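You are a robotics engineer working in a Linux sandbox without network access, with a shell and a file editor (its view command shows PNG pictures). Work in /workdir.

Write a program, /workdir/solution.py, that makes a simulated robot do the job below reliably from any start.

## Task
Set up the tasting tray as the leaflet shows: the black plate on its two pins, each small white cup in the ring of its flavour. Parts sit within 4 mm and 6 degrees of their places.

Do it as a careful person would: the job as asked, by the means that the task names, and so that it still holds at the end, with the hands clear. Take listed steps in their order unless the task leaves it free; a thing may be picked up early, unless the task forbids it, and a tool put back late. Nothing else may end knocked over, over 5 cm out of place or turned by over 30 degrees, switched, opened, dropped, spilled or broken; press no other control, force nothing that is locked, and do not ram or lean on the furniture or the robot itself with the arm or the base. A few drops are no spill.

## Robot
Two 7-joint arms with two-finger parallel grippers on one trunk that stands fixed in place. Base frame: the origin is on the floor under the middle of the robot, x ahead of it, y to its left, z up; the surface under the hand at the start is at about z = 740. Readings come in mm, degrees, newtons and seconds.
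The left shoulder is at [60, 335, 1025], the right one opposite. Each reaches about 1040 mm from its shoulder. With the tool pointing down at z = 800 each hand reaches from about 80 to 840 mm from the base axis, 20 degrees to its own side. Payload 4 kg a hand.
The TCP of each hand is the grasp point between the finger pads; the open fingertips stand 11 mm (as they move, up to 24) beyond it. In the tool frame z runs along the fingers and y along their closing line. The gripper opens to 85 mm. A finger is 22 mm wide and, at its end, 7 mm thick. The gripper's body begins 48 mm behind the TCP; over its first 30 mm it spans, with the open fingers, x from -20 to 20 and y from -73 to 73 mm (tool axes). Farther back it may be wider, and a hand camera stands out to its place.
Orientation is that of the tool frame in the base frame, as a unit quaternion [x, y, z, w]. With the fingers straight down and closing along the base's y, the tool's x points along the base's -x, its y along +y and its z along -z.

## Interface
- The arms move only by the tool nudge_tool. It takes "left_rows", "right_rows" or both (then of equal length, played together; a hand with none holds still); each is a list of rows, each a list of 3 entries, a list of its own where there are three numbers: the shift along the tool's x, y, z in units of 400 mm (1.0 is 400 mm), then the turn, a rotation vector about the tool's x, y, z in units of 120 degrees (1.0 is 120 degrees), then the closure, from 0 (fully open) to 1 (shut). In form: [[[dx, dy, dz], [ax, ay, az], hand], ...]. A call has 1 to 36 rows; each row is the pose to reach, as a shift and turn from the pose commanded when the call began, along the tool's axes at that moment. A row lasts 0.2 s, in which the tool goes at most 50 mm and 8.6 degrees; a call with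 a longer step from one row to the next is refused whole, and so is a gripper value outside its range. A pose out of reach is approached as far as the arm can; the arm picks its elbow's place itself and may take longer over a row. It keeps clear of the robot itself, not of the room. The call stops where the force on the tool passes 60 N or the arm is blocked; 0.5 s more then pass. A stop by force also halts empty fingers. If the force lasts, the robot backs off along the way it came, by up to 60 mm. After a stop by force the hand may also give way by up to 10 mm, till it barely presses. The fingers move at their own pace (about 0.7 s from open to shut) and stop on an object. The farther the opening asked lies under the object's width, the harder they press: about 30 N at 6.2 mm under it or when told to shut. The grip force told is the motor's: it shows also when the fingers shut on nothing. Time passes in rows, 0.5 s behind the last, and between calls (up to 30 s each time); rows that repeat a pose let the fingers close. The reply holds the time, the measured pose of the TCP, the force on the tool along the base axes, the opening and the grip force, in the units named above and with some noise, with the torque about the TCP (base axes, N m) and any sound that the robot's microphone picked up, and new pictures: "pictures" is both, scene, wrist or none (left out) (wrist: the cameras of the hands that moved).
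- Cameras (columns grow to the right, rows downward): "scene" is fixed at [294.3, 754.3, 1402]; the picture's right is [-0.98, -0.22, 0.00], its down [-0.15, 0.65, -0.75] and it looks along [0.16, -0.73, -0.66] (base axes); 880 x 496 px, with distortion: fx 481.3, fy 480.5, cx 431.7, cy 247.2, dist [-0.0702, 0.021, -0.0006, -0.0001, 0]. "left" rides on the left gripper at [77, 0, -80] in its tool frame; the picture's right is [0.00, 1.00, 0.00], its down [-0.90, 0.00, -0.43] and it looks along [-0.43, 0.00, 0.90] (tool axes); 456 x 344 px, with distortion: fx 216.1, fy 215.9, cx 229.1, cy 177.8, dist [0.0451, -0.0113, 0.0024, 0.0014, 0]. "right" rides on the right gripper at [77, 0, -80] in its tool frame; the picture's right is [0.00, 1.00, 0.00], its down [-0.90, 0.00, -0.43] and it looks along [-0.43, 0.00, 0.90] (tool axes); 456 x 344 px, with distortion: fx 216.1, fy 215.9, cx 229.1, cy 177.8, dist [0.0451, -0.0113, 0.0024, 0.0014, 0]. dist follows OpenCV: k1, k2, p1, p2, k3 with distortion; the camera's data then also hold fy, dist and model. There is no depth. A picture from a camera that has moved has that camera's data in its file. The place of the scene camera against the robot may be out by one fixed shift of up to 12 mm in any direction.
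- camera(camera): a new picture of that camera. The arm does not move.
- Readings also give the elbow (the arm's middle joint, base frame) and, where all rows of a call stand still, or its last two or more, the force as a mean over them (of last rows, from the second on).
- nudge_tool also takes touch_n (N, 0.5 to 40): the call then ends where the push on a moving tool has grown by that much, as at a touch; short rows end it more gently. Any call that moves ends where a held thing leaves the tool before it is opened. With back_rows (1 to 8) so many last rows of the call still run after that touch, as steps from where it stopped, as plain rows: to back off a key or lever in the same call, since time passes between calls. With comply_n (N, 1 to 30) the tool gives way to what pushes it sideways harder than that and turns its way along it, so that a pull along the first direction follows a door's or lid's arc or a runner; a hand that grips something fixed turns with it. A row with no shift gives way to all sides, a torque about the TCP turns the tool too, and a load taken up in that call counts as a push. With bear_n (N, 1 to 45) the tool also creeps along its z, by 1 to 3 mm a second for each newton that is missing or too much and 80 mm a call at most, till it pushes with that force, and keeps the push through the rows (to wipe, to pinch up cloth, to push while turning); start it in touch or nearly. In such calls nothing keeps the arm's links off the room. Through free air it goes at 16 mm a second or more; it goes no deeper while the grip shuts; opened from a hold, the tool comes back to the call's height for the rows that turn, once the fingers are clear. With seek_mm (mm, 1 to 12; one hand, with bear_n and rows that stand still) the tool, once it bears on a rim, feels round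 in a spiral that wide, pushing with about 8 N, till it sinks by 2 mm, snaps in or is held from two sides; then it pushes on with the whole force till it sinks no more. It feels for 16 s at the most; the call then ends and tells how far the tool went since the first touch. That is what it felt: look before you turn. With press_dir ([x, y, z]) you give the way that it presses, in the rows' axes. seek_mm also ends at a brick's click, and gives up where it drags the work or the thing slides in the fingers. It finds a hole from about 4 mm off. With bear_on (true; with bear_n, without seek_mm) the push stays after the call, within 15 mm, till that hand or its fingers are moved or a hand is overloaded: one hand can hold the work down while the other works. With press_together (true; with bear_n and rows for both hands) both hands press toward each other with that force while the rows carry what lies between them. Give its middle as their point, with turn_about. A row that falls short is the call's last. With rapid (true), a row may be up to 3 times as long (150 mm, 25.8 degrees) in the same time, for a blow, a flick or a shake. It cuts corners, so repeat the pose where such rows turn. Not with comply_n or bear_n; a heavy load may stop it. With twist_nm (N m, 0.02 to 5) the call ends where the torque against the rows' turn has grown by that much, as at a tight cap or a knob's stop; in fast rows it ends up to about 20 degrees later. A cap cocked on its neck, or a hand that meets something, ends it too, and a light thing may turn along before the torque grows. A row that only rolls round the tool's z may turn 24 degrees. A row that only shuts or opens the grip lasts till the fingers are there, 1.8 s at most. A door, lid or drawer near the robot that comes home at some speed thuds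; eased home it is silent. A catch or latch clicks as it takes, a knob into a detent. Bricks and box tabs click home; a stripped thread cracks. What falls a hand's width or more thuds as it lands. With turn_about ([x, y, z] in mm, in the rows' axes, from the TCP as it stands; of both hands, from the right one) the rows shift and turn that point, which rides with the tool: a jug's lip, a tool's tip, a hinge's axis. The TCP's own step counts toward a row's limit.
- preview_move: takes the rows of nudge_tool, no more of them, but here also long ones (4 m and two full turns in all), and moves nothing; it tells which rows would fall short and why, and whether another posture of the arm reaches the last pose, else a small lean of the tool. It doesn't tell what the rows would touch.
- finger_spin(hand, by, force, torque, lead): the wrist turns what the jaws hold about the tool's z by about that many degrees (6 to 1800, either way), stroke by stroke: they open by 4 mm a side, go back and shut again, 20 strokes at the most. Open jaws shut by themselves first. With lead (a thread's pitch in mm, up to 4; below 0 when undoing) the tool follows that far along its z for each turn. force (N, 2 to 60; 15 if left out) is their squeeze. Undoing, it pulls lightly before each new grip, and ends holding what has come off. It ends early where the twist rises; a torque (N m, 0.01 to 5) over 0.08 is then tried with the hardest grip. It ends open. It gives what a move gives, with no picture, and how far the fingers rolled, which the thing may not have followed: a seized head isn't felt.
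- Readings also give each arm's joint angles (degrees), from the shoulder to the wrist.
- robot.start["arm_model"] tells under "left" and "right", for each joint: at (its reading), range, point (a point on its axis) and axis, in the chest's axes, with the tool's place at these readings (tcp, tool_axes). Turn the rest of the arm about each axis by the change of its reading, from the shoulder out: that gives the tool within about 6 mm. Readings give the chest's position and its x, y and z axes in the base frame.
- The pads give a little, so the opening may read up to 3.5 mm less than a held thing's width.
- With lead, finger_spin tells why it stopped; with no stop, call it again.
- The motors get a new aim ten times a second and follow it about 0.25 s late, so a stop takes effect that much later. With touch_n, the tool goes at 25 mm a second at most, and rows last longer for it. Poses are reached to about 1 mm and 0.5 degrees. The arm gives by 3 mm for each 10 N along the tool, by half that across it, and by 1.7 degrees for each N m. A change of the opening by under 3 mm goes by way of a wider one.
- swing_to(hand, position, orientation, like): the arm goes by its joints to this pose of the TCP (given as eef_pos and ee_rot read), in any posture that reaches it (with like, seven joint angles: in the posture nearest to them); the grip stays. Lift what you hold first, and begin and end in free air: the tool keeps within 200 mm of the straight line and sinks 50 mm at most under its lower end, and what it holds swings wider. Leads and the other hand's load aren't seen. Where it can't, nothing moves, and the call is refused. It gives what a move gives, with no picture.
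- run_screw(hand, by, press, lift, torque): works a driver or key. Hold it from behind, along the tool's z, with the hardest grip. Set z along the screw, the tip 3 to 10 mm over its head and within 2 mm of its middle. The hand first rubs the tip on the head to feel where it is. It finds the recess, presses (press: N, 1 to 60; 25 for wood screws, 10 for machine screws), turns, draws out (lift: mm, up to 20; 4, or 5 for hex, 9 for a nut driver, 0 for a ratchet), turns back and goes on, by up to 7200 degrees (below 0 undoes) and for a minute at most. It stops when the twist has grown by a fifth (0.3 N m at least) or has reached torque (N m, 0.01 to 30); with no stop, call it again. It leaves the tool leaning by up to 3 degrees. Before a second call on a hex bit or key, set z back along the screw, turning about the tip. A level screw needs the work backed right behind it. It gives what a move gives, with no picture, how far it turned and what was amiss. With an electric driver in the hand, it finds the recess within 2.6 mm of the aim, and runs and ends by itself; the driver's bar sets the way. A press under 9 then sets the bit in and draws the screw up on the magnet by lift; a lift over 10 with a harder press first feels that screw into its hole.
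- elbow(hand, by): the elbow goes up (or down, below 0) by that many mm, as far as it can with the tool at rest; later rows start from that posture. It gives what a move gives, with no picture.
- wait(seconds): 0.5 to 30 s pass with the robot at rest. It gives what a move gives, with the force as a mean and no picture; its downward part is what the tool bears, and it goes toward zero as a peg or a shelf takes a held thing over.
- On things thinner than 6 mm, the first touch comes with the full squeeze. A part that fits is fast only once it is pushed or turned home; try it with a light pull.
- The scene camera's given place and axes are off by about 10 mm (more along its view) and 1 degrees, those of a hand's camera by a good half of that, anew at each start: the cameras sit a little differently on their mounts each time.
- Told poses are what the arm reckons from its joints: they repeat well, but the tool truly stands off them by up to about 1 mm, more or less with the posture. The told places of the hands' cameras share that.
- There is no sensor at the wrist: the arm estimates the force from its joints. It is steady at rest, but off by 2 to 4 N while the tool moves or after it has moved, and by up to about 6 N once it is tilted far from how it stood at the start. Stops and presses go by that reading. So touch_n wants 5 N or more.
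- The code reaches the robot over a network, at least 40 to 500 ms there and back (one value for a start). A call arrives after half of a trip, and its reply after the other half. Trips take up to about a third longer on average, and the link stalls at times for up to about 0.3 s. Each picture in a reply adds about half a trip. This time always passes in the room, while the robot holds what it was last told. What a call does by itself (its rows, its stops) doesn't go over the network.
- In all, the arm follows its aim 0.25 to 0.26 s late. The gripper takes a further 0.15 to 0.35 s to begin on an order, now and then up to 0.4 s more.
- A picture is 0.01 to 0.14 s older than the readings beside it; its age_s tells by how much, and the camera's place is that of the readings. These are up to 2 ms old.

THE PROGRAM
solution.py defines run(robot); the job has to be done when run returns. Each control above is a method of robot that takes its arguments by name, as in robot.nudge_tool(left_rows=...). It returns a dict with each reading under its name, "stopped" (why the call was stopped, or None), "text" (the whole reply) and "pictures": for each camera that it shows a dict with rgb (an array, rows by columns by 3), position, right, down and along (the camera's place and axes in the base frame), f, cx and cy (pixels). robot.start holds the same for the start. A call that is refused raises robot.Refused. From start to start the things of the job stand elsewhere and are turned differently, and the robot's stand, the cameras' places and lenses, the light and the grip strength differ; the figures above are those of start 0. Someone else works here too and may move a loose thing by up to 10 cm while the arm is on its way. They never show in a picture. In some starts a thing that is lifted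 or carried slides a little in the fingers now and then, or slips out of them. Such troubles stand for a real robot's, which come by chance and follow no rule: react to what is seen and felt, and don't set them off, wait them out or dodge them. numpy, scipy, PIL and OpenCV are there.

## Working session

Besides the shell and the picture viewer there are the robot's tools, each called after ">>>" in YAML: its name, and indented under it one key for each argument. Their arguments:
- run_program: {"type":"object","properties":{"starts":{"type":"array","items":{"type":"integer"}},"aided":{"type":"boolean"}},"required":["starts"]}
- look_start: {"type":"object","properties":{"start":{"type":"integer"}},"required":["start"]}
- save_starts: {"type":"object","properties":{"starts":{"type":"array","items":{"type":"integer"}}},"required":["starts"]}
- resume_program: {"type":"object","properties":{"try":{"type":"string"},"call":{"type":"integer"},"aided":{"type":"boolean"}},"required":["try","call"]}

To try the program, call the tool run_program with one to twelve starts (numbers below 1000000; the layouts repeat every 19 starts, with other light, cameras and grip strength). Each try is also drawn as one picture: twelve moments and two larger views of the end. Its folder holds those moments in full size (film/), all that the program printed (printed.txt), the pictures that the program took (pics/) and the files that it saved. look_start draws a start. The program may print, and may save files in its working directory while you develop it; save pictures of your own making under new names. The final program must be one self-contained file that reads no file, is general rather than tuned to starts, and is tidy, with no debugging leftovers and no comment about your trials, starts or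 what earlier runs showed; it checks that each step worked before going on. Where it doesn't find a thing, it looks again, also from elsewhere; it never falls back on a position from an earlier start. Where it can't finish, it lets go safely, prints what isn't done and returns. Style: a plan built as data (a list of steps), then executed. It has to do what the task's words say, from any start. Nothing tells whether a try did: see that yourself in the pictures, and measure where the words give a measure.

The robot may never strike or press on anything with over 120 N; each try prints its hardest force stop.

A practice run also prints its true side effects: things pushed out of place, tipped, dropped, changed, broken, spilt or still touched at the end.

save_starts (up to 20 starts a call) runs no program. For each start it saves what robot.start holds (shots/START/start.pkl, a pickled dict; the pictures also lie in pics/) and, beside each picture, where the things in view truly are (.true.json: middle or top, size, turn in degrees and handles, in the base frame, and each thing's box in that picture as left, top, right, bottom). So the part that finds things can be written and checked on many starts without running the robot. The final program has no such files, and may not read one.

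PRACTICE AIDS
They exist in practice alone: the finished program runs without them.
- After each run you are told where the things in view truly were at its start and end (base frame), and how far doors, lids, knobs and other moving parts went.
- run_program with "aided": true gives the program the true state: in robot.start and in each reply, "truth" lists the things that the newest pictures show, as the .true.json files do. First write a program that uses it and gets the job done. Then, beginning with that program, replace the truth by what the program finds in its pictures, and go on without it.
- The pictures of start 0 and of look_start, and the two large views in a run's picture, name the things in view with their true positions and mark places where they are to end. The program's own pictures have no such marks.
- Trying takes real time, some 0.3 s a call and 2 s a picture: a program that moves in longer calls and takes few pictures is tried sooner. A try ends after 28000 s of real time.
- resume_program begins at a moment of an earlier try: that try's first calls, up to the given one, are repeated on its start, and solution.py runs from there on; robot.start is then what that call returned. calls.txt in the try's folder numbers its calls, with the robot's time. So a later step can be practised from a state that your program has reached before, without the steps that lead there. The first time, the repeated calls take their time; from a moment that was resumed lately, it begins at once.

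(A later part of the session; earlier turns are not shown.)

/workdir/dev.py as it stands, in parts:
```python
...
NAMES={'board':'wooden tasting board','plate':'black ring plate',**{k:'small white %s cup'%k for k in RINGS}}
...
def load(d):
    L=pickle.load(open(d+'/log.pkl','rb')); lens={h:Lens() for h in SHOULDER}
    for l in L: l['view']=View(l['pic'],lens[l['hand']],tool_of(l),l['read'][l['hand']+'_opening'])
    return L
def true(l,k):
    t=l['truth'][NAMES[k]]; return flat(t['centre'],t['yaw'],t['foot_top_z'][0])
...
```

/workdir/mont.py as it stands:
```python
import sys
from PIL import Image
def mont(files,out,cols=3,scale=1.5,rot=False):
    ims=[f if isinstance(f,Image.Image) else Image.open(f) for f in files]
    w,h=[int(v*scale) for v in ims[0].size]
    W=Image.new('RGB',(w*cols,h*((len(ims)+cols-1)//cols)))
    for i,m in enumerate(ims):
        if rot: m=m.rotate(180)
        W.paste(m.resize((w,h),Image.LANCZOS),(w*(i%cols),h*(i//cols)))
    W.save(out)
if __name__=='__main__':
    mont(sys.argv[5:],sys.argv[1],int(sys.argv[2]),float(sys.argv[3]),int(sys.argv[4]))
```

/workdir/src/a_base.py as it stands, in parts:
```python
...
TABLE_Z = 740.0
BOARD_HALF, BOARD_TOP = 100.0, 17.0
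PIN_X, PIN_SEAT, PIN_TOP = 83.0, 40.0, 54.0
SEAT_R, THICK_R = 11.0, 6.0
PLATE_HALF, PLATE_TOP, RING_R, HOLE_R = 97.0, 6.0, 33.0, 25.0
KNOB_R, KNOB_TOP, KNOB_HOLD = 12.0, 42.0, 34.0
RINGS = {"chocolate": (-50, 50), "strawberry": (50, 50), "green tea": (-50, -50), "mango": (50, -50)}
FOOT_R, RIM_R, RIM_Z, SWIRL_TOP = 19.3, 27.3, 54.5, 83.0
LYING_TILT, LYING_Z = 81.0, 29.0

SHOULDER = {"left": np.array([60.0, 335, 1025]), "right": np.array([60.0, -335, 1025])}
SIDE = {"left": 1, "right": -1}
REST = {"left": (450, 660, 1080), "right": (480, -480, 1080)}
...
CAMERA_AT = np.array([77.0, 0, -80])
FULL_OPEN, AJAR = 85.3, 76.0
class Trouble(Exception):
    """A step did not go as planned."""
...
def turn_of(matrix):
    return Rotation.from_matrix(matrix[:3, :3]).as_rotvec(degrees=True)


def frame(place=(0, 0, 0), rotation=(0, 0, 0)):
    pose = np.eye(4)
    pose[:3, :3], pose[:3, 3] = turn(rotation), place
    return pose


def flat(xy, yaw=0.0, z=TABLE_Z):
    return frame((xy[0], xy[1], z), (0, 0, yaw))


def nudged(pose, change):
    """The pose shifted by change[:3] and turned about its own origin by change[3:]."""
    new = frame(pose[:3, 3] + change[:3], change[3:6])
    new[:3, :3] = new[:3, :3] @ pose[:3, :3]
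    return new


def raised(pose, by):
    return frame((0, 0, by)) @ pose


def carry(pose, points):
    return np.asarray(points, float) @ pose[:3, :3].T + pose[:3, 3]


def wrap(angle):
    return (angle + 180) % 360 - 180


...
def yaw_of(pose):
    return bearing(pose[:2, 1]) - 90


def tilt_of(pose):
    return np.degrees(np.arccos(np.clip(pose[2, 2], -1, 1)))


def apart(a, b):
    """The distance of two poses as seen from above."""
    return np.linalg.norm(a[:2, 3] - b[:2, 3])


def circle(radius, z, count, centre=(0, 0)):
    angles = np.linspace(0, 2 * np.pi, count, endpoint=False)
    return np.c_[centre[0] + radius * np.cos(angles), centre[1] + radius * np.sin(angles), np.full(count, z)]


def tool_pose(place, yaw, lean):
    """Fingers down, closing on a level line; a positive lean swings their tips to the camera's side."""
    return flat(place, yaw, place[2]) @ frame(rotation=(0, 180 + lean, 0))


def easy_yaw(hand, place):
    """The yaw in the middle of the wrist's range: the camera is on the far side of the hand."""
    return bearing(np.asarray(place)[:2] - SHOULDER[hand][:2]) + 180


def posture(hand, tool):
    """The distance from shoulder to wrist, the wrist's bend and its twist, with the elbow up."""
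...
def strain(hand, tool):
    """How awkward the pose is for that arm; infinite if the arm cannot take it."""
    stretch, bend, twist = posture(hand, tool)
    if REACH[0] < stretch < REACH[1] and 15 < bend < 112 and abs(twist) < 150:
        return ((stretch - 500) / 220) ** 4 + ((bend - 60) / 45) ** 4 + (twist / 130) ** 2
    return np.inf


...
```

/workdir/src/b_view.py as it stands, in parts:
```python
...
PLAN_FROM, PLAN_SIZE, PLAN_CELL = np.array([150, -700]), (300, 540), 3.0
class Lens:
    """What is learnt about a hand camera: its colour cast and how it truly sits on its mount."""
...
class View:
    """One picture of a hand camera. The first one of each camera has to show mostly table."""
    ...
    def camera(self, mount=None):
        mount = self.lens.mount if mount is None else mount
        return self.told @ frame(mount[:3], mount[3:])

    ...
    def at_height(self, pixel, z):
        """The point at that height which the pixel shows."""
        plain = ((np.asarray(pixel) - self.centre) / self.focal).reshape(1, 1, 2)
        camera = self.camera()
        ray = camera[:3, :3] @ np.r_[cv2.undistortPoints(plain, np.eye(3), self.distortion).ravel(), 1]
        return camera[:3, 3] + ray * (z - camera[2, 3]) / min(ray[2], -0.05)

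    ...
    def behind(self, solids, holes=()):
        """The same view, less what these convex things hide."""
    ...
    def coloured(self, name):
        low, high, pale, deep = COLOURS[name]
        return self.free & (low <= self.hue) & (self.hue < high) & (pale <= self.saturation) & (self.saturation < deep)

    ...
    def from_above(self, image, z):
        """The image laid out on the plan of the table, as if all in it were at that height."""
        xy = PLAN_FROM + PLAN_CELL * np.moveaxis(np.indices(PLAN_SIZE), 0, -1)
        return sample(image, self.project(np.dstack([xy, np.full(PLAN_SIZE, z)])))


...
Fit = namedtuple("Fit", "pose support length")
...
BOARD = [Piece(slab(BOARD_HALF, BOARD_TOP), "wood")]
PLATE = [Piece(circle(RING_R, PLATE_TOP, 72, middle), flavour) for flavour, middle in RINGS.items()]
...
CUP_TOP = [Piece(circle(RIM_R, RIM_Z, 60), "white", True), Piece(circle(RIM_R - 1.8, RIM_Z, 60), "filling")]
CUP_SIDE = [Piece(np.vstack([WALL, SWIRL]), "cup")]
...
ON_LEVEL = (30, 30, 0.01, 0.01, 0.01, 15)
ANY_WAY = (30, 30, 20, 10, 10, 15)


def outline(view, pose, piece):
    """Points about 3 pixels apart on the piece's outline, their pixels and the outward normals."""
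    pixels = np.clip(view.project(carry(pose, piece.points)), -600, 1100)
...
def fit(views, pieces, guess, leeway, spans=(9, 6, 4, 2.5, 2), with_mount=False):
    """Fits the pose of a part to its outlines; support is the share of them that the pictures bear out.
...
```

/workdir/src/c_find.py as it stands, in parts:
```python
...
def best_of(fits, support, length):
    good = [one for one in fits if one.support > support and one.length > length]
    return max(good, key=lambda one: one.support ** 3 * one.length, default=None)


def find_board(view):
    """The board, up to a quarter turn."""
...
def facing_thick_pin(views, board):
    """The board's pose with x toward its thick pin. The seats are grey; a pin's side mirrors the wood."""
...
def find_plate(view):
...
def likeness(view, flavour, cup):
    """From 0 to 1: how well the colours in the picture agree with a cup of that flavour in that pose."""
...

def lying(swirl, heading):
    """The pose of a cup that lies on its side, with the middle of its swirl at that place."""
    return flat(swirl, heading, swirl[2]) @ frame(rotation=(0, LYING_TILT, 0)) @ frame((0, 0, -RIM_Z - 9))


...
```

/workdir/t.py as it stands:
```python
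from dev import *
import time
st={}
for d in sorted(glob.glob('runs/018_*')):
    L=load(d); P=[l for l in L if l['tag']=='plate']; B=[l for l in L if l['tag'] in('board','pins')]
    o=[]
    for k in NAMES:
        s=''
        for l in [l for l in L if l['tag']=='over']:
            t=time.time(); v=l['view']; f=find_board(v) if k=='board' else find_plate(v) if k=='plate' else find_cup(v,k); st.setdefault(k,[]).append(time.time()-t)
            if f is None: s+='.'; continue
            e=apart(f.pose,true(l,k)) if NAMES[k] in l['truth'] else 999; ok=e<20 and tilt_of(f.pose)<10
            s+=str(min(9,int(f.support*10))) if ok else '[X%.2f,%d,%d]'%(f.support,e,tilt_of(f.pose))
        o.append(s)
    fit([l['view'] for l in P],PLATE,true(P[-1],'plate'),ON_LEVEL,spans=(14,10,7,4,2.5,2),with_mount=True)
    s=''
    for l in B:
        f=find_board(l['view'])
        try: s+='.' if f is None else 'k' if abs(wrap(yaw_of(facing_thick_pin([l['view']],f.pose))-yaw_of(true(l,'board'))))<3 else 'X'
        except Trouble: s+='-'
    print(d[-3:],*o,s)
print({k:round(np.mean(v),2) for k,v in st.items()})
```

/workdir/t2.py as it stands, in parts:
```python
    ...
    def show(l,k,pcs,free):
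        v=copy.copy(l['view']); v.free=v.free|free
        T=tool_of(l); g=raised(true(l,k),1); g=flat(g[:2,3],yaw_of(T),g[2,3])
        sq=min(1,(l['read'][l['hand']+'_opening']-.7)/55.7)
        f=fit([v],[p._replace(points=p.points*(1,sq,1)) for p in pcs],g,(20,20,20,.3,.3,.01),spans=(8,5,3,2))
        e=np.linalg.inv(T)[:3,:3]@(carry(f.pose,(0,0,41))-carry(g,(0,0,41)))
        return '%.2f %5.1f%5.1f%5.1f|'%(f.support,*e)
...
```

```bash
cd /workdir && python3 - <<'E'
s=open('src/c_find.py').read()
a=s.index('def lying(')
s=s[:a]+'''def tipped(swirl, heading, tilt):
    """The pose of a cup that has tipped toward that heading, with the middle of its swirl at that place."""
    return flat(swirl, heading, swirl[2]) @ frame(rotation=(0, tilt, 0)) @ frame((0, 0, -RIM_Z - 3 - tilt / 13))


def fit_cup(view, flavour, guess, leeway, squeeze=1.0):
    """Fits the cup's top if the camera looks into it, else its silhouette. A grip squeezes it along its y."""
    to_camera = carry(np.linalg.inv(guess), view.camera()[:3, 3]) - (0, 0, RIM_Z)
    distance = np.linalg.norm(to_camera)
    pieces = CUP_TOP if to_camera[2] > 0.6 * distance or tilt_of(guess) < 60 else CUP_SIDE
    pieces = [piece._replace(points=(piece.points - (0, 0, RIM_Z)) * (1, squeeze, 1)) for piece in pieces]
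    rim = fit([view], pieces, guess @ frame((0, 0, RIM_Z)), leeway, (12, 9, 6, 4, 3, 2)[0 if distance < 210 else 2:])
    cup = rim.pose @ frame((0, 0, -RIM_Z))
    return Fit(cup, rim.support * likeness(view, flavour, cup), rim.length)


def find_cup(view, flavour):
    """The cup of that flavour, standing, leaning or lying, on the table or on the tray."""
    tinted = cv2.morphologyEx(view.coloured(flavour).astype(np.uint8), cv2.MORPH_OPEN, np.ones((7, 7), np.uint8))
    _, _, blobs, middles = cv2.connectedComponentsWithStats(tinted)
    fits = []
    for middle in middles[1 + np.argsort(-blobs[1:, cv2.CC_STAT_AREA])[:4]]:
        sight = view.camera()[:3, 3] - view.at_height(middle, TABLE_Z)
        for tilt, z in CUP_RESTS if sight[2] > 0.62 * np.linalg.norm(sight) else ():
            guesses = [tipped(view.at_height(middle, TABLE_Z + z), heading, tilt) for heading in range(0, 360, 20 if tilt else 360)]
            alike = [likeness(view, flavour, guess) for guess in guesses]
            if max(alike) > 0.3:
                fits.append(fit_cup(view, flavour, guesses[np.argmax(alike)], ON_LEVEL))
    resting = [one for one in fits if not 5 < tilt_of(one.pose) < LYING_TILT - 5]
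    loose = [fit_cup(view, flavour, one.pose, ANY_WAY) for one in sorted(fits, key=lambda one: one.support)[-2:]]
    return best_of(resting + [one._replace(support=0.8 * one.support) for one in loose], 0.35, 60)


def follow(view, name, pose):
    """The part that was last seen in that pose, if it is still there."""
    if name == "plate":
        return best_of([fit([view], PLATE, pose, ON_LEVEL)], 0.6, 120)
    return best_of([fit_cup(view, name, pose, SHIFTED)], 0.3, 60)


def find_held(view, name, expected, tool, opening):
    """The part between the fingers; it may have slid down or swung about their closing line."""
    guesses = [raised(tool @ frame(rotation=(0, swing, 0)) @ np.linalg.inv(tool) @ expected, -slide)
               for swing in (0, -15, 15, -30, 30) for slide in range(0, 30, 5)]
    if name == "plate":
        fits = (fit([view], PLATE, guess, ANY_WAY, spans=(14, 9, 6, 4, 2.5, 2)) for guess in guesses)
        return next((one for one in fits if one.support > 0.75 and one.length > 300), None)
    squeeze = min(1.0, (opening - 0.7) / CUP_WIDTH)
    alike = [likeness(view, name, guess) for guess in guesses]
    slid = fit_cup(view, name, guesses[np.argmax(alike[:6])], SLID, squeeze)
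    swung = fit_cup(view, name, guesses[np.argmax(alike)], SWUNG, squeeze)
    return best_of([slid, swung._replace(support=0.75 * swung.support)], 0.25, 60)
'''
s=s.replace("key=lambda one: one.support ** 3 * one.length, default=None)","key=lambda one: one.support, default=None)")
open('src/c_find.py','w').write(s)
s=open('src/b_view.py').read()
s=s.replace('''ANY_WAY = (30, 30, 20, 10, 10, 15)
''','''ANY_WAY = (30, 30, 20, 10, 10, 15)
SHIFTED = (30, 30, 0.01, 0.01, 0.01, 0.01)
SLID = (30, 30, 20, 0.01, 0.01, 0.01)
SWUNG = (30, 30, 20, 10, 10, 0.01)
''')
open('src/b_view.py','w').write(s)
s=open('src/a_base.py').read()
s=s.replace('''LYING_TILT, LYING_Z = 81.0, 29.0
''','''CUP_WIDTH, LYING_TILT = 55.7, 81.0
# How a cup may come to rest: its tilt, and the height of its swirl's middle above the table.
CUP_RESTS = [(0, RIM_Z + 3), (0, RIM_Z + 3 + BOARD_TOP), (0, RIM_Z + 3 + PIN_SEAT + PLATE_TOP),
             (40, 55), (40, 90), (LYING_TILT, 29), (LYING_TILT, 29 + PIN_SEAT + PLATE_TOP)]
''')
open('src/a_base.py','w').write(s)
E
git mv -k src/d_arm.py src/e_arm.py 2>/dev/null || mv src/d_arm.py src/e_arm.py
cat > src/d_choose.py <<'E'
# ---------------------------------------------------------------- choosing grasps and viewpoints

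def box(*ranges):
    """Points about a centimetre apart that fill a box."""
    return np.array(list(itertools.product(*(np.linspace(low, high, 2 + int(high - low) // 12) for low, high in ranges))))


FINGER = np.vstack([box((-11, 11), (38, 48), (-8, 20)), box((-18, 18), (38, 58), (-30, -8)),
                    box((-20, 20), (38, 74), (-78, -30))])
HAND = np.vstack([FINGER, FINGER * (1, -1, 1), box((-20, 20), (-38, 38), (-78, -48)),
                  box((-55, 65), (-45, 45), (-170, -85)), box((65, 105), (-22, 22), (-115, -75))])
FINGERTIPS = np.array(list(itertools.product((-11, 11), (-35, 35), [23])))
BODIES = {
    "board": np.vstack([box((-BOARD_HALF, BOARD_HALF), (-BOARD_HALF, BOARD_HALF), (8, BOARD_TOP))]
                       + [circle(SEAT_R, z, 8, post) for post in circle(PIN_X, 0, 4) for z in (25, 35, PIN_SEAT)]
                       + [circle(THICK_R, PIN_TOP, 8, pin) for pin in circle(PIN_X, 0, 2)]),
    "plate": np.vstack([box((-PLATE_HALF, PLATE_HALF), (-PLATE_HALF, PLATE_HALF), (0, PLATE_TOP))]
                       + [circle(KNOB_R, z, 12) for z in np.linspace(15, KNOB_TOP, 4)]),
    **dict.fromkeys(RINGS, np.vstack([circle(np.interp(z, (0, RIM_Z, SWIRL_TOP), (FOOT_R, RIM_R + 1, 2)), z, 24)
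                                      for z in np.linspace(0, SWIRL_TOP, 10)]))}

SAFE_Z = TABLE_Z + PIN_SEAT + PLATE_TOP + SWIRL_TOP + 5
GRASP_DEPTH, HOVER = 8.0, 60.0
LEANS, TIPPED_LEANS = (0, -10, 10, 20, 30), (0, 20, 30, 40, 50, 60, 80)

# A way to hold a part: the pose of the part (a cup's y is along the closing line) and that of the tool.
Grasp = namedtuple("Grasp", "cost part tool")
# One trip of a hand with a part, which ends at the part's place or at a free spot on the way.
Trip = namedtuple("Trip", "cost hand take give final")


def lowest(tool, points=HAND):
    return carry(tool, points)[:, 2].min()


def ring_of(plate, flavour):
    """The pose of the cup that sits in its ring."""
    return plate @ frame((*RINGS[flavour], BOARD_TOP - PIN_SEAT))


def floor_around(known, name, pose):
    """The height of what lies under the fingertips when they hold the part in that pose."""
    if name == "plate":
        return pose[2, 3] + PLATE_TOP
    over_plate = np.abs(carry(np.linalg.inv(known["plate"]) @ pose, (0, 0, RIM_Z))[:2]).max() < PLATE_HALF
    return known["plate"][2, 3] + PLATE_TOP if over_plate else TABLE_Z


def clear_of(floor, tool):
    return raised(tool, max(0.0, floor + 2 - lowest(tool, FINGERTIPS)))


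def obstacles(known, name):
    return np.vstack([carry(pose, BODIES[other]) for other, pose in known.items() if other != name] + [(0, 0, 2000)])


def grasps(known, name, pose, leans, hands=tuple(SIDE)):
    """The best grasp of the part in that pose for each hand and lean, and for the plate each yaw."""
    floor = floor_around(known, name, pose)
    others = obstacles(known, name)
    others = cKDTree(others[others[:, 2] > floor + 1])
    best = {}
    for lean, yaw in itertools.product(leans, range(0, 360, 15)):
        turned = pose @ frame(rotation=(0, 0, yaw))
        deep = turned @ tool_pose((0, 0, RIM_Z if name in RINGS else KNOB_TOP), 0, lean) @ frame((0, 0, GRASP_DEPTH))
        tool, tilt = clear_of(floor, deep), 180 - tilt_of(deep)
        if tilt > 55 or tool[2, 3] - deep[2, 3] > 12 or lowest(tool, HAND[HAND[:, 2] < -20]) < floor + 12:
            continue
        strains = {hand: strain(hand, tool) + strain(hand, raised(tool, 100)) for hand in hands}
        if min(strains.values()) == np.inf:
            continue
        room = min(40, others.query(carry(tool, HAND), distance_upper_bound=40)[0].min())
        cost = (tilt / 15) ** 2 + (25 / (room - 5)) ** 2 if room > 7 else np.inf
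        if name == "plate":
            cost += 2 * abs(np.cos(np.radians(yaw)))
        for hand in hands:
            hold = (hand, lean) if name in RINGS else (hand, lean, yaw)
            if cost + strains[hand] < (best[hold].cost if hold in best else np.inf):
                best[hold] = Grasp(cost + strains[hand], turned if name in RINGS else pose, tool)
    return best


def best_trip(takes, gives, final):
    trips = [Trip(takes[hold].cost + gives[hold].cost, hold[0], takes[hold], gives[hold], final)
             for hold in takes if hold in gives]
    return min(trips, key=lambda trip: trip.cost, default=None)


def free_spots(views, room, near):
    """Places where the pictures show that much bare table all round, the nearest first."""
    bare = np.any([view.from_above(view.coloured("table"), TABLE_Z) > 0.5 for view in views], axis=0)
    bare = ndimage.median_filter(bare, 5)
    cells = np.argwhere(PLAN_CELL * ndimage.distance_transform_edt(bare)[::18, ::18] > room)
    return sorted(PLAN_FROM + 18 * PLAN_CELL * cells, key=lambda spot: np.linalg.norm(spot - near))


def trip_by_way(known, name, takes, gives, spots):
    """A trip to a free spot from which the part is easier to bring to its place."""
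    leans, hands = {hold[1] for hold in takes}, {hold[0] for hold in takes}
    trips = []
    for spot, yaw in itertools.product(spots, [0] if name in RINGS else range(0, 360, 90)):
        trip = best_trip(takes, grasps(known, name, flat(spot, yaw), leans, hands), False)
        if trip:
            onward = best_trip(grasps(known, name, flat(spot, yaw), LEANS), gives, True)
            trips.append((trip.cost + (onward.cost if onward else 50) + apart(trip.take.part, trip.give.part) / 200, trip))
    if not trips and tilt_of(known[name]) > 45:
        for spot, heading in itertools.product(spots[:8], range(0, 360, 45)):
            lying = grasps(known, name, tipped((*spot, TABLE_Z + LYING_Z), heading, LYING_TILT), TIPPED_LEANS)
            trip = best_trip(takes, lying, False)
            if trip:
                trips.append((trip.cost + min([50] + [grasp.cost for hold, grasp in lying.items() if hold[1] <= 50]), trip))
    if not trips:
        raise Trouble("no hand can take it where it is")
    return min(trips, key=lambda pair: pair[0])[1]


def vantage(hand, target, twist=0):
    """A tool pose from which the hand's camera sees the target, from as straight above as the arm allows."""
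    for slant, distance in itertools.product((0, 10, -10, 20, -20, 30, 40), (235, 270, 305, 340)):
        tool = (flat(target, easy_yaw(hand, target), target[2]) @ frame(rotation=(0, slant, 0)) @ frame((0, 0, distance))
                @ tool_pose((0, 0, 0), twist, 12) @ frame(-CAMERA_AT))
        if strain(hand, tool) < np.inf and lowest(tool) > SAFE_Z - 15:
            return tool
    raise Trouble(f"the {hand} camera cannot get near enough")


E
sed -i 's/^CUP_WIDTH, LYING_TILT = 55.7, 81.0/CUP_WIDTH, LYING_TILT, LYING_Z = 55.7, 81.0, 29.0/; s/(LYING_TILT, 29), (LYING_TILT, 29 + /(LYING_TILT, LYING_Z), (LYING_TILT, LYING_Z + /; s/^KNOB_R, KNOB_TOP, KNOB_HOLD = 12.0, 42.0, 34.0/KNOB_R, KNOB_TOP = 12.0, 42.0/' src/a_base.py
cat > src/e_arm.py <<'E'
# ---------------------------------------------------------------- the arms

class Arm:
    """One arm with its gripper and its camera."""

    def __init__(self, robot, hand):
        self.robot, self.hand = robot, hand
        self.reply = robot.start
        self.asked = FULL_OPEN
        self.lens = Lens()
        self.rest_pose = tool_pose(REST[hand], 180, 12)

    def read(self, name):
        return np.array(self.reply[f"{self.hand}_{name}"], float)

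    @property
    def tool(self):
        return frame(self.read("eef_pos"), Rotation.from_quat(self.read("ee_rot")).as_rotvec(degrees=True))

    def picture(self):
        shot = self.robot.camera(camera=self.hand)["pictures"][self.hand]
        return View(shot, self.lens, self.tool, float(self.read("opening")))

    def play(self, poses, **options):
        """Goes through the poses, one row each; returns why the arm was stopped, if it was."""
        closure = float(np.clip(1 - self.asked / FULL_OPEN, 0, 1))
        for first in range(0, len(poses), 22):
            steps = [np.linalg.inv(self.tool) @ pose for pose in poses[first:first + 22]]
            rows = [[(step[:3, 3] / 400).tolist(), (turn_of(step) / 120).tolist(), closure] for step in steps]
            self.reply = self.robot.nudge_tool(**{f"{self.hand}_rows": rows}, **options)
            if self.reply["stopped"]:
                return self.reply["stopped"]
        return None

    def way(self, start, goal, pace):
        """A straight way in steps of that length; the hand turns the way round that its wrist allows."""
        twist = -SIDE[self.hand] * self.read("joint angles")[6]
        swing = posture(self.hand, goal)[2] - twist + wrap(easy_yaw(self.hand, goal[:, 3]) - easy_yaw(self.hand, start[:, 3]))
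        swing += wrap(yaw_of(goal) - yaw_of(start) - swing)
        rest = turn_of(np.linalg.inv(nudged(start, np.r_[0, 0, 0, 0, 0, swing])) @ goal)
        shift = goal[:3, 3] - start[:3, 3]
        count = int(max(np.linalg.norm(shift) / pace, (abs(swing) + np.linalg.norm(rest)) / min(7, pace / 4))) + 1
        return [nudged(start, share * np.r_[shift, 0, 0, swing]) @ frame(rotation=share * rest)
                for share in np.arange(1, count + 1) / count]

    def move(self, goal, pace=40, within=3.0):
        """Moves straight through free air, and makes sure that the tool has arrived."""
        for _ in range(4):
            if miss(self.tool, goal) < within:
                return
            stopped = self.play(self.way(self.tool, goal, pace) + [goal])
            if stopped:
                raise Trouble(f"the {self.hand} arm was stopped: {stopped}")
        if miss(self.tool, goal) > 3 * within + 2:
            raise Trouble(f"the {self.hand} arm does not reach its aim")

    def travel(self, goal, load=HAND, above=SAFE_Z - 15, pace=40):
        """Goes up, across with the hand and its load above that height, and down."""
        start = self.tool
        z = max(pose[2, 3] + above - lowest(pose, load) for pose in [start] + self.way(start, goal, pace))
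        for pose in (start, goal):
            self.move(raised(pose, max(0, z - pose[2, 3])), pace, within=6)
        self.move(goal, pace)

    def lower(self, goal):
        """Goes down gently as far as the goal or a touch; returns by how much it is still too high."""
        self.play(self.way(self.tool, goal, 4) + [goal], touch_n=7)
        return self.tool[2, 3] - goal[2, 3]

    def grip(self, opening):
        if opening != self.asked:
            self.asked = opening
            self.play([self.tool])

    def swing_to_rest(self):
        self.reply = self.robot.swing_to(hand=self.hand, position=list(REST[self.hand]), like=[0, 20, 0, 85, 0, 65, 0],
                                         orientation=Rotation.from_matrix(self.rest_pose[:3, :3]).as_quat().tolist())


E
python3 - <<'E'
s=open('/workdir/src/a_base.py').read()
s=s.replace('''def circle(''','''def miss(a, b):
    """How far two poses differ: in mm or in degrees, whichever is more."""
    return max(np.linalg.norm(a[:3, 3] - b[:3, 3]), np.linalg.norm(turn_of(np.linalg.inv(a) @ b)))


def circle(''')
open('/workdir/src/a_base.py','w').write(s)
E
cat > src/f_job.py <<'E'
# ---------------------------------------------------------------- the job

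# Where the hands go to look over the table (hand, x, y, lean); the far ones only if a part is missing.
OVERVIEWS = [("right", 460, -170, 12), ("right", 640, -170, 12), ("left", 460, 350, 12), ("left", 640, 350, 12)]
FAR_OVERVIEWS = [("left", 520, 600, 12), ("left", 760, 480, 25), ("left", 740, 140, 25), ("left", 440, 80, 12),
                 ("right", 740, -60, 25), ("right", 740, -380, 25), ("right", 460, -430, 12)]
OVERVIEW_Z = 1080

# Openings asked of the gripper: firm enough to carry a cup and too light to dent it.
FIRM_GRIP = {"chocolate": 51.5, "strawberry": 49.7, "green tea": 49.7, "mango": 49.7}
GIVES_TOO_MUCH = {"chocolate": 54.1, "strawberry": 51.5, "green tea": 51.5, "mango": 51.5}
LIGHT_GRIPS, NEARLY_SHUT = (54.7, 54.4, 54.0, 53.5, 53.0), 66.0


class Job:
    """What is known of the parts, and the steps. A step returns True once it sees its work done."""

    def __init__(self, robot):
        self.arms = {hand: Arm(robot, hand) for hand in SIDE}
        self.arm = self.arms["right"]
        self.known = {}
        self.sure = set()
        self.frail_cups = False
        self.taken_from = None

    def use(self, hand):
        """One arm works at a time; the other one waits aside."""
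        if hand != self.arm.hand:
            self.arm.travel(self.arm.rest_pose)
            self.arm = self.arms[hand]
        return self.arm

    # ---- looking

    def look_at(self, pose, hand, twist=0):
        self.use(hand).travel(vantage(hand, pose[:3, 3], twist))
        return self.arm.picture()

    def past_cups(self, view):
        return view.behind([carry(self.known[name], 1.08 * BODIES[name]) for name in RINGS if name in self.known])

    def note(self, view, names):
        """Notes where the view shows these parts; returns the names of those that it does."""
        seen = set()
        for name in names:
            if name == "board":
                found = find_board(view)
            elif name == "plate":
                bare = self.past_cups(view)
                found = name in self.sure and follow(bare, name, self.known[name]) or find_plate(bare)
            else:
                found = find_cup(view, name)
            if found:
                seen.add(name)
                if name not in self.sure or apart(found.pose, self.known[name]) > 10:
                    self.known[name] = found.pose
                    self.sure.discard(name)
        return seen

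    def survey(self, *wanted):
        """Looks over the table, and from further places as long as a wanted part is missing."""
        views, missing = [], set(wanted)
        for hand, x, y, lean in sorted(OVERVIEWS, key=lambda place: place[0] != self.arm.hand) + FAR_OVERVIEWS:
            if missing or len(views) < len(OVERVIEWS):
                self.use(hand).travel(tool_pose((x, y, OVERVIEW_Z), 180, lean))
                views.append(self.arm.picture())
                missing -= self.note(views[-1], [*RINGS, *(missing - set(RINGS))])
        if missing:
            raise Trouble(f"not found: {', '.join(sorted(missing))}")
        return views

    def locate(self, name):
        """The pose of the part, from a close look; it is searched for if it is not where it was last seen."""
        for searched in (False, True, True):
            if name in self.sure:
                break
            if searched or name not in self.known:
                self.survey(name)
            for _ in range(3):
                last = self.known[name]
                hand = min(SIDE, key=lambda hand: apart(last, frame(SHOULDER[hand])) - 150 * (hand == self.arm.hand)
                           + 1000 * (not self.arms[hand].lens.calibrated))
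                if name not in self.note(self.look_at(last, hand), [*RINGS, "plate"]):
                    break
                if apart(last, self.known[name]) < 60:
                    self.sure.add(name)
                    break
        if name not in self.sure:
            raise Trouble(f"the {name} cannot be made out from close by")
        return self.known[name]

    def measure_board(self):
        """The pose of the board, with x toward its thick pin."""
        if "board" not in self.sure:
            if "board" not in self.known:
                self.survey("board")
            last = self.known.pop("board")
            views = [self.look_at(last, "left", twist) for twist in (-45, 0, 45)]
            self.note(views[-1], ["board"])
            found = fit(views, BOARD, self.known.get("board", last), ON_LEVEL)
            if found.support < 0.75 or apart(found.pose, last) > 40:
                raise Trouble("the board is not where it was")
            self.known["board"] = facing_thick_pin(views, found.pose)
            self.sure.add("board")
        return self.known["board"]

    # ---- handling

    def close_on(self, name):
        arm = self.arm
        if name == "plate":
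            arm.grip(0)
            if abs(arm.read("opening") - 2 * KNOB_R) > 4:
                raise Trouble("the fingers missed the knob")
            return
        for opening in LIGHT_GRIPS if self.frail_cups else [FIRM_GRIP[name]]:
            arm.grip(NEARLY_SHUT)
            arm.grip(opening)
            self.frail_cups |= bool(arm.read("opening") < GIVES_TOO_MUCH[name] and arm.read("grasp_force") > 1.2)
            if arm.read("grasp_force") > 1.2:
                return
        raise Trouble("the fingers missed the cup")

    def take(self, name, grasp):
        """Grips the part; returns its pose in the tool's frame."""
        arm, tool = self.arm, grasp.tool
        held = np.linalg.inv(tool) @ grasp.part
        self.sure.discard(name)
        arm.asked = AJAR
        arm.travel(raised(tool, HOVER))
        for height, leeway in ((HOVER, 10), (0, 4)):
            found = follow(arm.picture(), name, tool @ held)
            if not found or apart(found.pose, tool @ held) > leeway:
                raise Trouble("it has moved")
            tool = found.pose @ np.linalg.inv(held)
            arm.move(raised(tool, height), 10, within=1.0)
            if height and arm.lower(tool) > 3:
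                raise Trouble("the hand met something on its way down")
        self.close_on(name)
        self.taken_from = tool
        return np.linalg.inv(arm.tool) @ found.pose

    def check_hold(self, name, held):
        """A new picture, and the pose in the tool's frame that the part has in it."""
        view, tool = self.arm.picture(), self.arm.tool
        found = find_held(view, name, tool @ held, tool, self.arm.read("opening"))
        if not found or self.arm.read("grasp_force") < 0.4 or self.arm.read("opening") < KNOB_R:
            raise Trouble("it is no longer safely in the fingers")
        self.known[name] = found.pose
        return view, np.linalg.inv(tool) @ found.pose

    def check_seat(self, name, view, seat):
        """The part's place, as the view past the held part shows it."""
        base = "plate" if name in RINGS else "board"
        if name in RINGS:
            found = follow(self.past_cups(view), base, self.known[base])
        else:
            holes = [carry(self.known[name], circle(HOLE_R - 3, PLATE_TOP / 2, 24, middle)) for middle in RINGS.values()]
            view = self.past_cups(view).behind([carry(self.known[name], 1.02 * BODIES[name])], holes)
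            found = best_of([fit([view], BOARD, self.known[base], (0.5, 0.5, 0.01, 0.01, 0.01, 0.1), (5, 3, 2))], 0.6, 60)
        if not found:
            self.sure.discard(base)
            raise Trouble(f"the {base} is not where it was")
        return found.pose @ np.linalg.inv(self.known[base]) @ seat

    def give(self, name, held, trip):
        """Carries the part to the trip's end and sets it down there."""
        arm, seat = self.arm, trip.give.part
        floor = floor_around(self.known, name, seat)
        path = np.linspace(trip.take.part[:2, 3], seat[:2, 3], 40)
        others = obstacles(self.known, name)
        beside = cKDTree(path).query(others[:, :2])[0] < (70 if name in RINGS else 170)
        above = 10 + max([TABLE_Z + SWIRL_TOP, *others[beside, 2]])

        def high(tool):
            return raised(tool, max(0, above - lowest(tool @ held, BODIES[name])))

        arm.move(high(arm.tool), 15)
        _, held = self.check_hold(name, held)
        over = high(seat @ np.linalg.inv(held))
        back = (180 - tilt_of(over)) * 1.5 * np.sign(over[2, 0]) + 25 * (name == "plate") if trip.final else 0
        over[:2, 3] -= back * over[:2, 0]
        arm.travel(over, np.vstack([HAND, carry(held, BODIES[name])]), above, 25)
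        view, held = self.check_hold(name, held)
        if trip.final:
            seat = self.check_seat(name, view, seat)
        entry = (38 if name in RINGS else 22) if trip.final else 12
        for _ in range(3):
            before = held
            arm.move(high(seat @ np.linalg.inv(held)) if arm.tool[2, 3] > over[2, 3] - 10 else arm.tool, 15)
            arm.move(raised(seat @ np.linalg.inv(held), entry), 10, within=0.7)
            _, held = self.check_hold(name, held)
            if miss(held, before) < 1:
                break
        left = arm.lower(clear_of(floor - 1, raised(seat @ np.linalg.inv(held), -1)))
        if left > 6:
            raise Trouble("it does not go down into its place")
        self.known[name] = seat
        self.release()

    def release(self):
        self.arm.grip(AJAR)
        self.taken_from = None
        self.arm.move(raised(self.arm.tool, max(0, SAFE_Z - 15 - lowest(self.arm.tool))), 15, within=6)

    def let_go(self):
        """Puts what the hand still holds back where it was taken from, and lifts the hand clear."""
        arm = self.arm
        if self.taken_from is not None:
            arm.play([arm.tool] * 3)
            if arm.read("grasp_force") > 0.4 and arm.read("opening") > KNOB_R:
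                arm.travel(raised(self.taken_from, 110), above=SAFE_Z + 15, pace=25)
                arm.lower(self.taken_from)
        self.release()

    def bring_toward(self, name, place):
        """Brings the part to its place if one trip can, else to a free spot from which that is easier."""
        pose = self.known[name]
        takes = grasps(self.known, name, pose, TIPPED_LEANS if tilt_of(pose) > 30 else LEANS)
        takes = {hold: grasp for hold, grasp in takes.items() if self.arms[hold[0]].lens.calibrated}
        gives = {} if place is None else grasps(self.known, name, place, LEANS)
        trip = best_trip(takes, gives, True)
        if not trip:
            spots = free_spots(self.survey(), 60 if name in RINGS else 150, pose[:2, 3])
            trip = trip_by_way(self.known, name, takes, gives, spots[:40 if name in RINGS else 10])
        self.use(trip.hand)
        self.give(name, self.take(name, trip.take), trip)

    # ---- steps

    def clear_view(self):
        for arm in self.arms.values():
            arm.swing_to_rest()
        return all(miss(arm.tool, arm.rest_pose) < 20 for arm in self.arms.values())

    def find_parts(self):
        return bool(self.survey("board", "plate"))

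    def calibrate(self, hand, z):
        """Learns how the hand's camera sits from three views of the plate, which lies level at that height."""
        if "plate" not in self.known:
            self.survey("plate")
        last = self.known.pop("plate")
        self.sure.discard("plate")
        views = [self.look_at(last, hand, twist) for twist in (-90, 0, 90)]
        for view in views:
            self.note(view, ["plate"])
        if "plate" in self.known:
            guess = flat(self.known["plate"][:2, 3], yaw_of(self.known["plate"]), z)
            self.known["plate"] = fit(views, PLATE, guess, ON_LEVEL, (18, 14, 10, 7, 4, 2.5, 2), with_mount=True).pose
        if self.arm.lens.calibrated:
            self.sure.add("plate")
        return self.arm.lens.calibrated

    def seat_plate(self):
        plate = self.locate("plate")
        if abs(plate[2, 3] - TABLE_Z - PIN_SEAT) < 3 and tilt_of(plate) < 2.5:
            self.known["plate"] = flat(plate[:2, 3], yaw_of(plate), TABLE_Z + PIN_SEAT)
            return True
        hides_board = "board" not in self.sure and plate[2, 3] > TABLE_Z + 6
        self.bring_toward("plate", None if hides_board else raised(self.measure_board(), PIN_SEAT))
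        return False

    def seat_cup(self, flavour):
        cup = self.locate(flavour)
        plate = self.locate("plate")
        self.known["plate"] = flat(plate[:2, 3], yaw_of(plate), TABLE_Z + PIN_SEAT)
        self.known["board"] = flat(plate[:2, 3], yaw_of(plate))
        ring = ring_of(self.known["plate"], flavour)
        if np.linalg.norm(cup[:3, 3] - ring[:3, 3]) < 4 and tilt_of(cup) < 6:
            return True
        self.bring_toward(flavour, ring)
        return False

    def check_tray(self):
        self.sure.clear()
        return all(self.seat_cup(flavour) for flavour in RINGS)

    def withdraw(self):
        self.arm.travel(self.arm.rest_pose)
        return True


Step = namedtuple("Step", "title action arguments", defaults=[()])

PLAN = [
    Step("move both arms aside", Job.clear_view),
    Step("find the board and the plate", Job.find_parts),
    Step("calibrate the left camera", Job.calibrate, ("left", TABLE_Z)),
    Step("put the plate on its pins", Job.seat_plate),
    Step("calibrate the right camera", Job.calibrate, ("right", TABLE_Z + PIN_SEAT)),
    *(Step(f"put the {flavour} cup in its ring", Job.seat_cup, (flavour,)) for flavour in RINGS),
    Step("check the tray", Job.check_tray),
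    Step("take the hands away", Job.withdraw),
]
ROUNDS = 14


def run(robot):
    job = Job(robot)
    for number, step in enumerate(PLAN):
        for _ in range(ROUNDS):
            try:
                if step.action(job, *step.arguments):
                    break
            except (Trouble, robot.Refused) as trouble:
                print(f"{step.title}: {trouble}")
                job.let_go()
        else:
            print("Not done:", "; ".join(step.title for step in PLAN[number:]))
            return
    print("The tray is set.")
E
cat > src/z_debug.py <<'E'


# ======== practice hooks
import pickle, time as _time, traceback, builtins
np.set_printoptions(precision=1, suppress=True, linewidth=200)
_LOG, _OUT, _J = [], open("out.txt", "w"), {}
_NAMES = {'board': 'wooden tasting board', 'plate': 'black ring plate', **{k: 'small white %s cup' % k for k in RINGS}}
def _say(*a):
    _OUT.write(" ".join(str(x) for x in a) + "\n"); _OUT.flush()
def print(*a):
    _say("PRINT", *a); builtins.print(*a)
def _p(T): return "%s y%.0f t%.1f" % (T[:3, 3], wrap(yaw_of(T)), tilt_of(T))
_calls = [0]
def _picture(self):
    r = self.robot.camera(camera=self.hand); _calls[0] += 1
    shot = r["pictures"][self.hand]
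    tag = [f.name for f in traceback.extract_stack()][-3:-1]
    truth = {t['name']: t for t in (r.get('truth') or [])}
    _J['truth'] = truth
    _LOG.append(dict(tag="/".join(tag), hand=self.hand, pic=shot, truth=truth, mount=self.lens.mount, known=dict(_J['job'].known),
                     read={k: v for k, v in self.reply.items() if k not in ('pictures', 'arm_model', 'truth')}))
    _say(" pic", len(_LOG) - 1, "/".join(tag), self.hand[0], "T%.0f" % self.reply['time'])
    return View(shot, self.lens, self.tool, float(self.read("opening")))
Arm.picture = _picture
def _err(name, pose):
    t = _J.get('truth', {}).get(_NAMES[name])
    if not t: return ""
    h = {'board': 27, 'plate': 21}.get(name, 41)
    return "err %s yaw %.1f truetilt %s" % (carry(pose, (0, 0, h)) - t['centre'], wrap(yaw_of(pose) - t['yaw']) * (name not in RINGS), t.get('tilt'))
def _wrap(owner, name, show):
    old = owner[name] if isinstance(owner, dict) else getattr(owner, name)
    def new(*a, **k):
        r = old(*a, **k)
        s = show(r, *a, **k)
        if s: _say("  ", name, s)
        return r
    owner.__setitem__(name, new) if isinstance(owner, dict) else setattr(owner, name, new)
def _f(r, name): return "%s none" % name if r is None else "%s s%.2f l%d %s %s" % (name[:5], r.support, r.length, _p(r.pose), _err(name, r.pose))
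_wrap(globals(), 'find_cup', lambda r, v, n: r and _f(r, n))
_wrap(globals(), 'find_plate', lambda r, v: r and _f(r, 'plate'))
_wrap(globals(), 'find_board', lambda r, v: r and _f(r, 'board'))
_wrap(globals(), 'follow', lambda r, v, n, p: _f(r, n) + (r and " d%.1f" % apart(r.pose, p) or ""))
_wrap(globals(), 'find_held', lambda r, v, n, e, t, o: _f(r, n) + " op%.1f f%.1f" % (o, _J['job'].arm.read('grasp_force')) + (r and " moved %s top %s" % (r.pose[:3, 3] - e[:3, 3], carry(np.linalg.inv(t) @ r.pose, (0, 0, RIM_Z if n in RINGS else KNOB_TOP))) or ""))
_wrap(Job, 'check_seat', lambda r, j, n, v, s: "shift %s yaw %.2f" % (r[:3, 3] - s[:3, 3], wrap(yaw_of(r) - yaw_of(s))))
_wrap(Job, 'measure_board', lambda r, j: _p(r) + _err('board', r))
_wrap(Arm, 'lower', lambda r, a, g: "left %.1f side %.1f %s F%s" % (r, apart(a.tool, g), a.reply['stopped'], a.read('wrist_force')))
_wrap(Arm, 'grip', lambda r, a, o: o < 60 and "ask %.1f is %.1f f%.1f %s" % (o, a.read('opening'), a.read('grasp_force'), a.reply['stopped']))
_give = Job.give
def _g(j, n, held, t):
    _say("TRIP", n, t.hand, "final" if t.final else "stage", "cost %.1f+%.1f" % (t.take.cost, t.give.cost), _p(t.take.tool), "->", _p(t.give.tool), "frail" * j.frail_cups)
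    return _give(j, n, held, t)
Job.give = _g
_init = Job.__init__
def _i(j, r): _init(j, r); _J['job'] = j
Job.__init__ = _i
_run = run
def run(robot):
    t = _time.process_time()
    try:
        _run(robot)
    except Exception:
        _say(traceback.format_exc()); raise
    finally:
        _say("END cpu %.0f" % (_time.process_time() - t), [a.lens.mount for a in _J['job'].arms.values()])
        pickle.dump(_LOG, open("log.pkl", "wb"))
E
cat > mk.sh <<'E'
#!/bin/sh
cd /workdir; cat src/[a-y]_*.py "$@" > solution.py; python3 -c "import solution" && wc -l solution.py
E
chmod +x mk.sh; grep -n "truth" solution.py | head -5; ./mk.sh src/z_debug.py; df -h /workdir | tail -1
```

```text
205:        for t in r['truth']: T[t['name']]=t
206:        L.append(dict(tag=tag,hand=a.hand,pic=r['pictures'][a.hand],read={k:v for k,v in a.reply.items() if k not in('pictures','truth')},truth=dict(T),seen=[t['name'] for t in r['truth']]))
1062 solution.py
/dev/vda        252G  2.5G   79G   3% /
```

```bash
cd /workdir && cat > t5.py <<'E'
from dev import *
import json,time
for s in range(19):
    T={}
    for f in glob.glob('shots/%d/**/*.true.json'%s,recursive=True):
        j=json.load(open(f)); j=j if isinstance(j,list) else j.get('things',j)
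        for t in j: T[t['name']]=t
    if not all(n in T for n in NAMES.values()): print(s,'missing',[k for k,n in NAMES.items() if n not in T]); continue
    K={k:flat(T[n]['centre'],T[n]['yaw']) for k,n in NAMES.items()}; o=[]; t0=time.time()
    for k in ['plate',*RINGS]:
        place=raised(K['board'],40) if k=='plate' else ring_of(K['plate'],k)
        a=grasps(K,k,K[k],LEANS,('left',) if k=='plate' else tuple(SIDE)); b=grasps(K,k,place,LEANS); t=best_trip(a,b,True)
        o.append('%s%d c%.0f'%(t.hand[0],round(180-tilt_of(t.take.tool)),t.cost) if t else 'NONE(%d,%d)'%(len(a),len(b)))
        K[k]=place
    v=[round(180-tilt_of(vantage('right',K['plate'][:3,3],tw))) for tw in(-90,0,90)]
    print(s,*o,v,'%.1f'%(time.time()-t0))
E
python3 t5.py; python3 t.py
```

```text
0 l0 c2 r0 c3 r10 c5 r0 c3 l0 c7 [12, 12, 12] 1.4
1 l0 c3 l10 c4 r20 c9 l30 c17 r20 c10 [23, 12, 23] 1.2
2 l0 c3 r20 c10 l10 c5 l20 c8 l10 c8 [23, 12, 23] 1.2
3 l0 c2 r10 c5 r10 c5 r0 c3 r10 c7 [12, 12, 12] 1.0
4 NONE(14,86) r30 c29 r10 c6 r20 c55 l10 c7 [16, 12, 16] 0.6
5 l0 c4 l20 c7 l10 c5 l0 c3 r10 c6 [12, 12, 12] 0.8
6 l0 c2 l0 c3 r20 c9 l0 c2 l10 c7 [16, 12, 16] 0.8
7 l0 c5 r0 c3 l10 c5 l10 c3 r10 c8 [12, 12, 12] 0.7
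8 l0 c2 l0 c3 l10 c5 l10 c3 l0 c6 [23, 12, 23] 0.8
9 l0 c3 r20 c7 l10 c4 l10 c5 l0 c6 [16, 12, 16] 0.7
10 l0 c2 l10 c3 l10 c6 r20 c9 r10 c7 [16, 12, 16] 1.0
11 l0 c3 l10 c4 l10 c8 l0 c4 r10 c7 [16, 12, 16] 0.9
12 l0 c3 l0 c3 l10 c5 l0 c3 l10 c7 [23, 12, 23] 0.9
13 l0 c3 l0 c3 r10 c5 r10 c3 r10 c6 [12, 12, 12] 0.8
14 l0 c4 l0 c3 l10 c5 r30 c13 l20 c11 [23, 12, 23] 0.9
15 l0 c2 r0 c3 l10 c5 l0 c4 l0 c7 [12, 12, 12] 1.1
16 l10 c5 l0 c3 l10 c5 r30 c12 l0 c6 [23, 12, 23] 1.5
17 l0 c2 l0 c3 r10 c6 l0 c4 l10 c6 [16, 12, 16] 1.1
18 l0 c4 l0 c3 l20 c11 r10 c5 r10 c8 [16, 12, 16] 1.1
100 9.89 ..99 95.. 87.. 88.. 88.8 kkk--k
101 9889 ..99 9.8. .8.. 87.. 88.. kkk--k
102 7.79 ..99 88.. 88.. [X0.57,71,82]7[X0.61,69,81]8 .8.. kkk--k
103 9999 ..99 8.8. ..87 88[X0.77,29,80]7 88.. kkk--k
104 9.99 ..99 .9.. 7.6. .7.8 8887 kkk--k
105 9898 ..99 99.. 87.. 77.. 88.. kkk--k
106 9997 ..99 88[X0.87,29,81]6 88.. 88.. .8.. kkk--k
107 9.98 ..99 98.7 7.7. 7777 ..87 k-k---
109 ..99 ..9. 98.. 8787 .8.. .8.. kkk--k
110 7.9. ..99 88.. 77.. 8888 [X0.65,33,80]788 kkk--k
116 9.99 ..99 .9.. 8887 .8.8 ...8 kkk--X
118 99.9 ...9 88.. .7.. .7.. 88.. kkk--k
{'board': np.float64(0.33), 'plate': np.float64(0.54), 'chocolate': np.float64(0.6), 'strawberry': np.float64(0.95), 'green tea': np.float64(0.97), 'mango': np.float64(0.52)}
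```

```bash
cd /workdir && python3 - <<'E'
s=open('src/c_find.py').read()
a=s.index('    resting = [one'); b=s.index('def follow')
s=s[:a]+'''    standing = [one for one in fits if tilt_of(one.pose) < 5]
    lying = [one._replace(support=0.8 * one.support) for one in fits if tilt_of(one.pose) > LYING_TILT - 5]
    askew = [fit_cup(view, flavour, one.pose, ANY_WAY) for one in sorted(fits, key=lambda one: one.support)[-2:]]
    return best_of(standing + lying + [one._replace(support=0.68 * one.support) for one in askew], 0.3, 60)


'''+s[b:]
open('src/c_find.py','w').write(s)
E
./mk.sh src/z_debug.py
```

```text
1063 solution.py
```

>>> run_program:
  starts: [0,12]
  aided: true

```text
start 0: the program ran to its end; ended at 492 s after 222 calls; force stops 0; side effects: none; picture: runs/019_start0/film.png
truly, at the start (base frame, mm): wooden tasting board middle [419.0, 30.0, 767.0], turned -14.0 degrees; black ring plate middle [525.0, 356.0, 761.0], turned 97.0 degrees; small white chocolate cup middle [524.0, -156.0, 779.0], turned -102.0 degrees; small white strawberry cup middle [355.0, -205.0, 780.0], turned 114.0 degrees; small white green tea cup middle [631.0, -157.0, 781.0], turned 115.0 degrees; small white mango cup middle [658.0, 27.0, 782.0], turned 74.0 degrees; leaflet middle [824.0, 44.0, 873.0], turned -89.0 degrees
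truly, at the end (base frame, mm): wooden tasting board middle [419.0, 30.0, 767.0], turned -14.0 degrees; black ring plate middle [419.0, 30.0, 801.0], turned -14.0 degrees; small white chocolate cup middle [383.0, 89.0, 795.0], turned 18.0 degrees; small white strawberry cup middle [355.0, -205.0, 780.0], turned 114.0 degrees; small white green tea cup middle [631.0, -157.0, 781.0], turned 115.0 degrees; small white mango cup middle [658.0, 27.0, 782.0], turned 74.0 degrees
put the chocolate cup in its ring: it has moved
put the chocolate cup in its ring: it has moved
put the chocolate cup in its ring: it has moved
put the strawberry cup in its ring: it has moved
put the strawberry cup in its ring: it has moved
put the strawberry cup in its ring: it has moved
put the strawberry cup in its ring: it has moved
put the strawberry cup in its ring: it has moved
put the strawberry cup in its ring: it has moved
put the strawberry cup in its ring: it has moved
put the strawberry cup in its ring: it has moved
put the strawberry cup in its ring: it has moved
put the strawberry cup in its ring: it has moved
put the strawberry cup in its ring: it has moved
put the strawberry cup in its ring: it has moved
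put the strawberry cup in its ring: it has moved
put the strawberry cup in its ring: it has moved
Not done: put the strawberry cup in its ring; put the green tea cup in its ring; put the mango cup in its ring; check the tray; take the hands away

start 12: the program ran to its end; ended at 622 s after 305 calls; force stops 0; side effects: none; picture: runs/019_start12/film.png
truly, at the start (base frame, mm): wooden tasting board middle [570.0, 222.0, 767.0], turned 85.0 degrees; black ring plate middle [594.0, 614.0, 761.0], turned 3.0 degrees; small white chocolate cup middle [525.0, -22.0, 779.0], turned 86.0 degrees; small white strawberry cup middle [376.0, 64.0, 780.0], turned -1.0 degrees; small white green tea cup middle [552.0, 61.0, 781.0], turned 159.0 degrees; small white mango cup middle [365.0, 318.0, 782.0], turned -50.0 degrees; leaflet middle [855.0, 190.0, 873.0], turned -89.0 degrees
truly, at the end (base frame, mm): wooden tasting board middle [570.0, 222.0, 767.0], turned 85.0 degrees; black ring plate middle [571.0, 222.0, 801.0], turned 85.0 degrees; small white chocolate cup middle [515.0, 177.0, 795.0], turned -177.0 degrees; small white strawberry cup middle [525.0, 275.0, 796.0], turned 123.0 degrees; small white green tea cup middle [614.0, 168.0, 797.0], turned -127.0 degrees; small white mango cup middle [365.0, 318.0, 782.0], turned -50.0 degrees; black draw lever middle [554.0, -660.0, 812.0], turned -90.0 degrees; steel draw valve middle [490.0, -660.0, 770.0], turned -90.0 degrees; cream draw lever middle [554.0, -720.0, 812.0], turned -90.0 degrees; steel draw valve middle [490.0, -720.0, 770.0], turned -90.0 degrees; brown draw lever middle [554.0, -780.0, 812.0], turned -90.0 degrees; green drying board middle [490.0, -720.0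, 750.0], turned -90.0 degrees; steel draw valve middle [490.0, -780.0, 770.0], turned -90.0 degrees
put the plate on its pins: it has moved
put the plate on its pins: the left arm was stopped: stopped in row 9 (left hand): the held thing left the tool; the commanded pose is now the measured one
put the chocolate cup in its ring: it has moved
put the chocolate cup in its ring: it has moved
put the strawberry cup in its ring: it has moved
put the strawberry cup in its ring: it has moved
put the green tea cup in its ring: it has moved
put the mango cup in its ring: it has moved
put the mango cup in its ring: it has moved
put the mango cup in its ring: it has moved
put the mango cup in its ring: it has moved
put the mango cup in its ring: it has moved
put the mango cup in its ring: it has moved
put the mango cup in its ring: it has moved
put the mango cup in its ring: it has moved
put the mango cup in its ring: it has moved
put the mango cup in its ring: it has moved
put the mango cup in its ring: it has moved
put the mango cup in its ring: it has moved
put the mango cup in its ring: it has moved
put the mango cup in its ring: it has moved
Not done: put the mango cup in its ring; check the tray; take the hands away
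```

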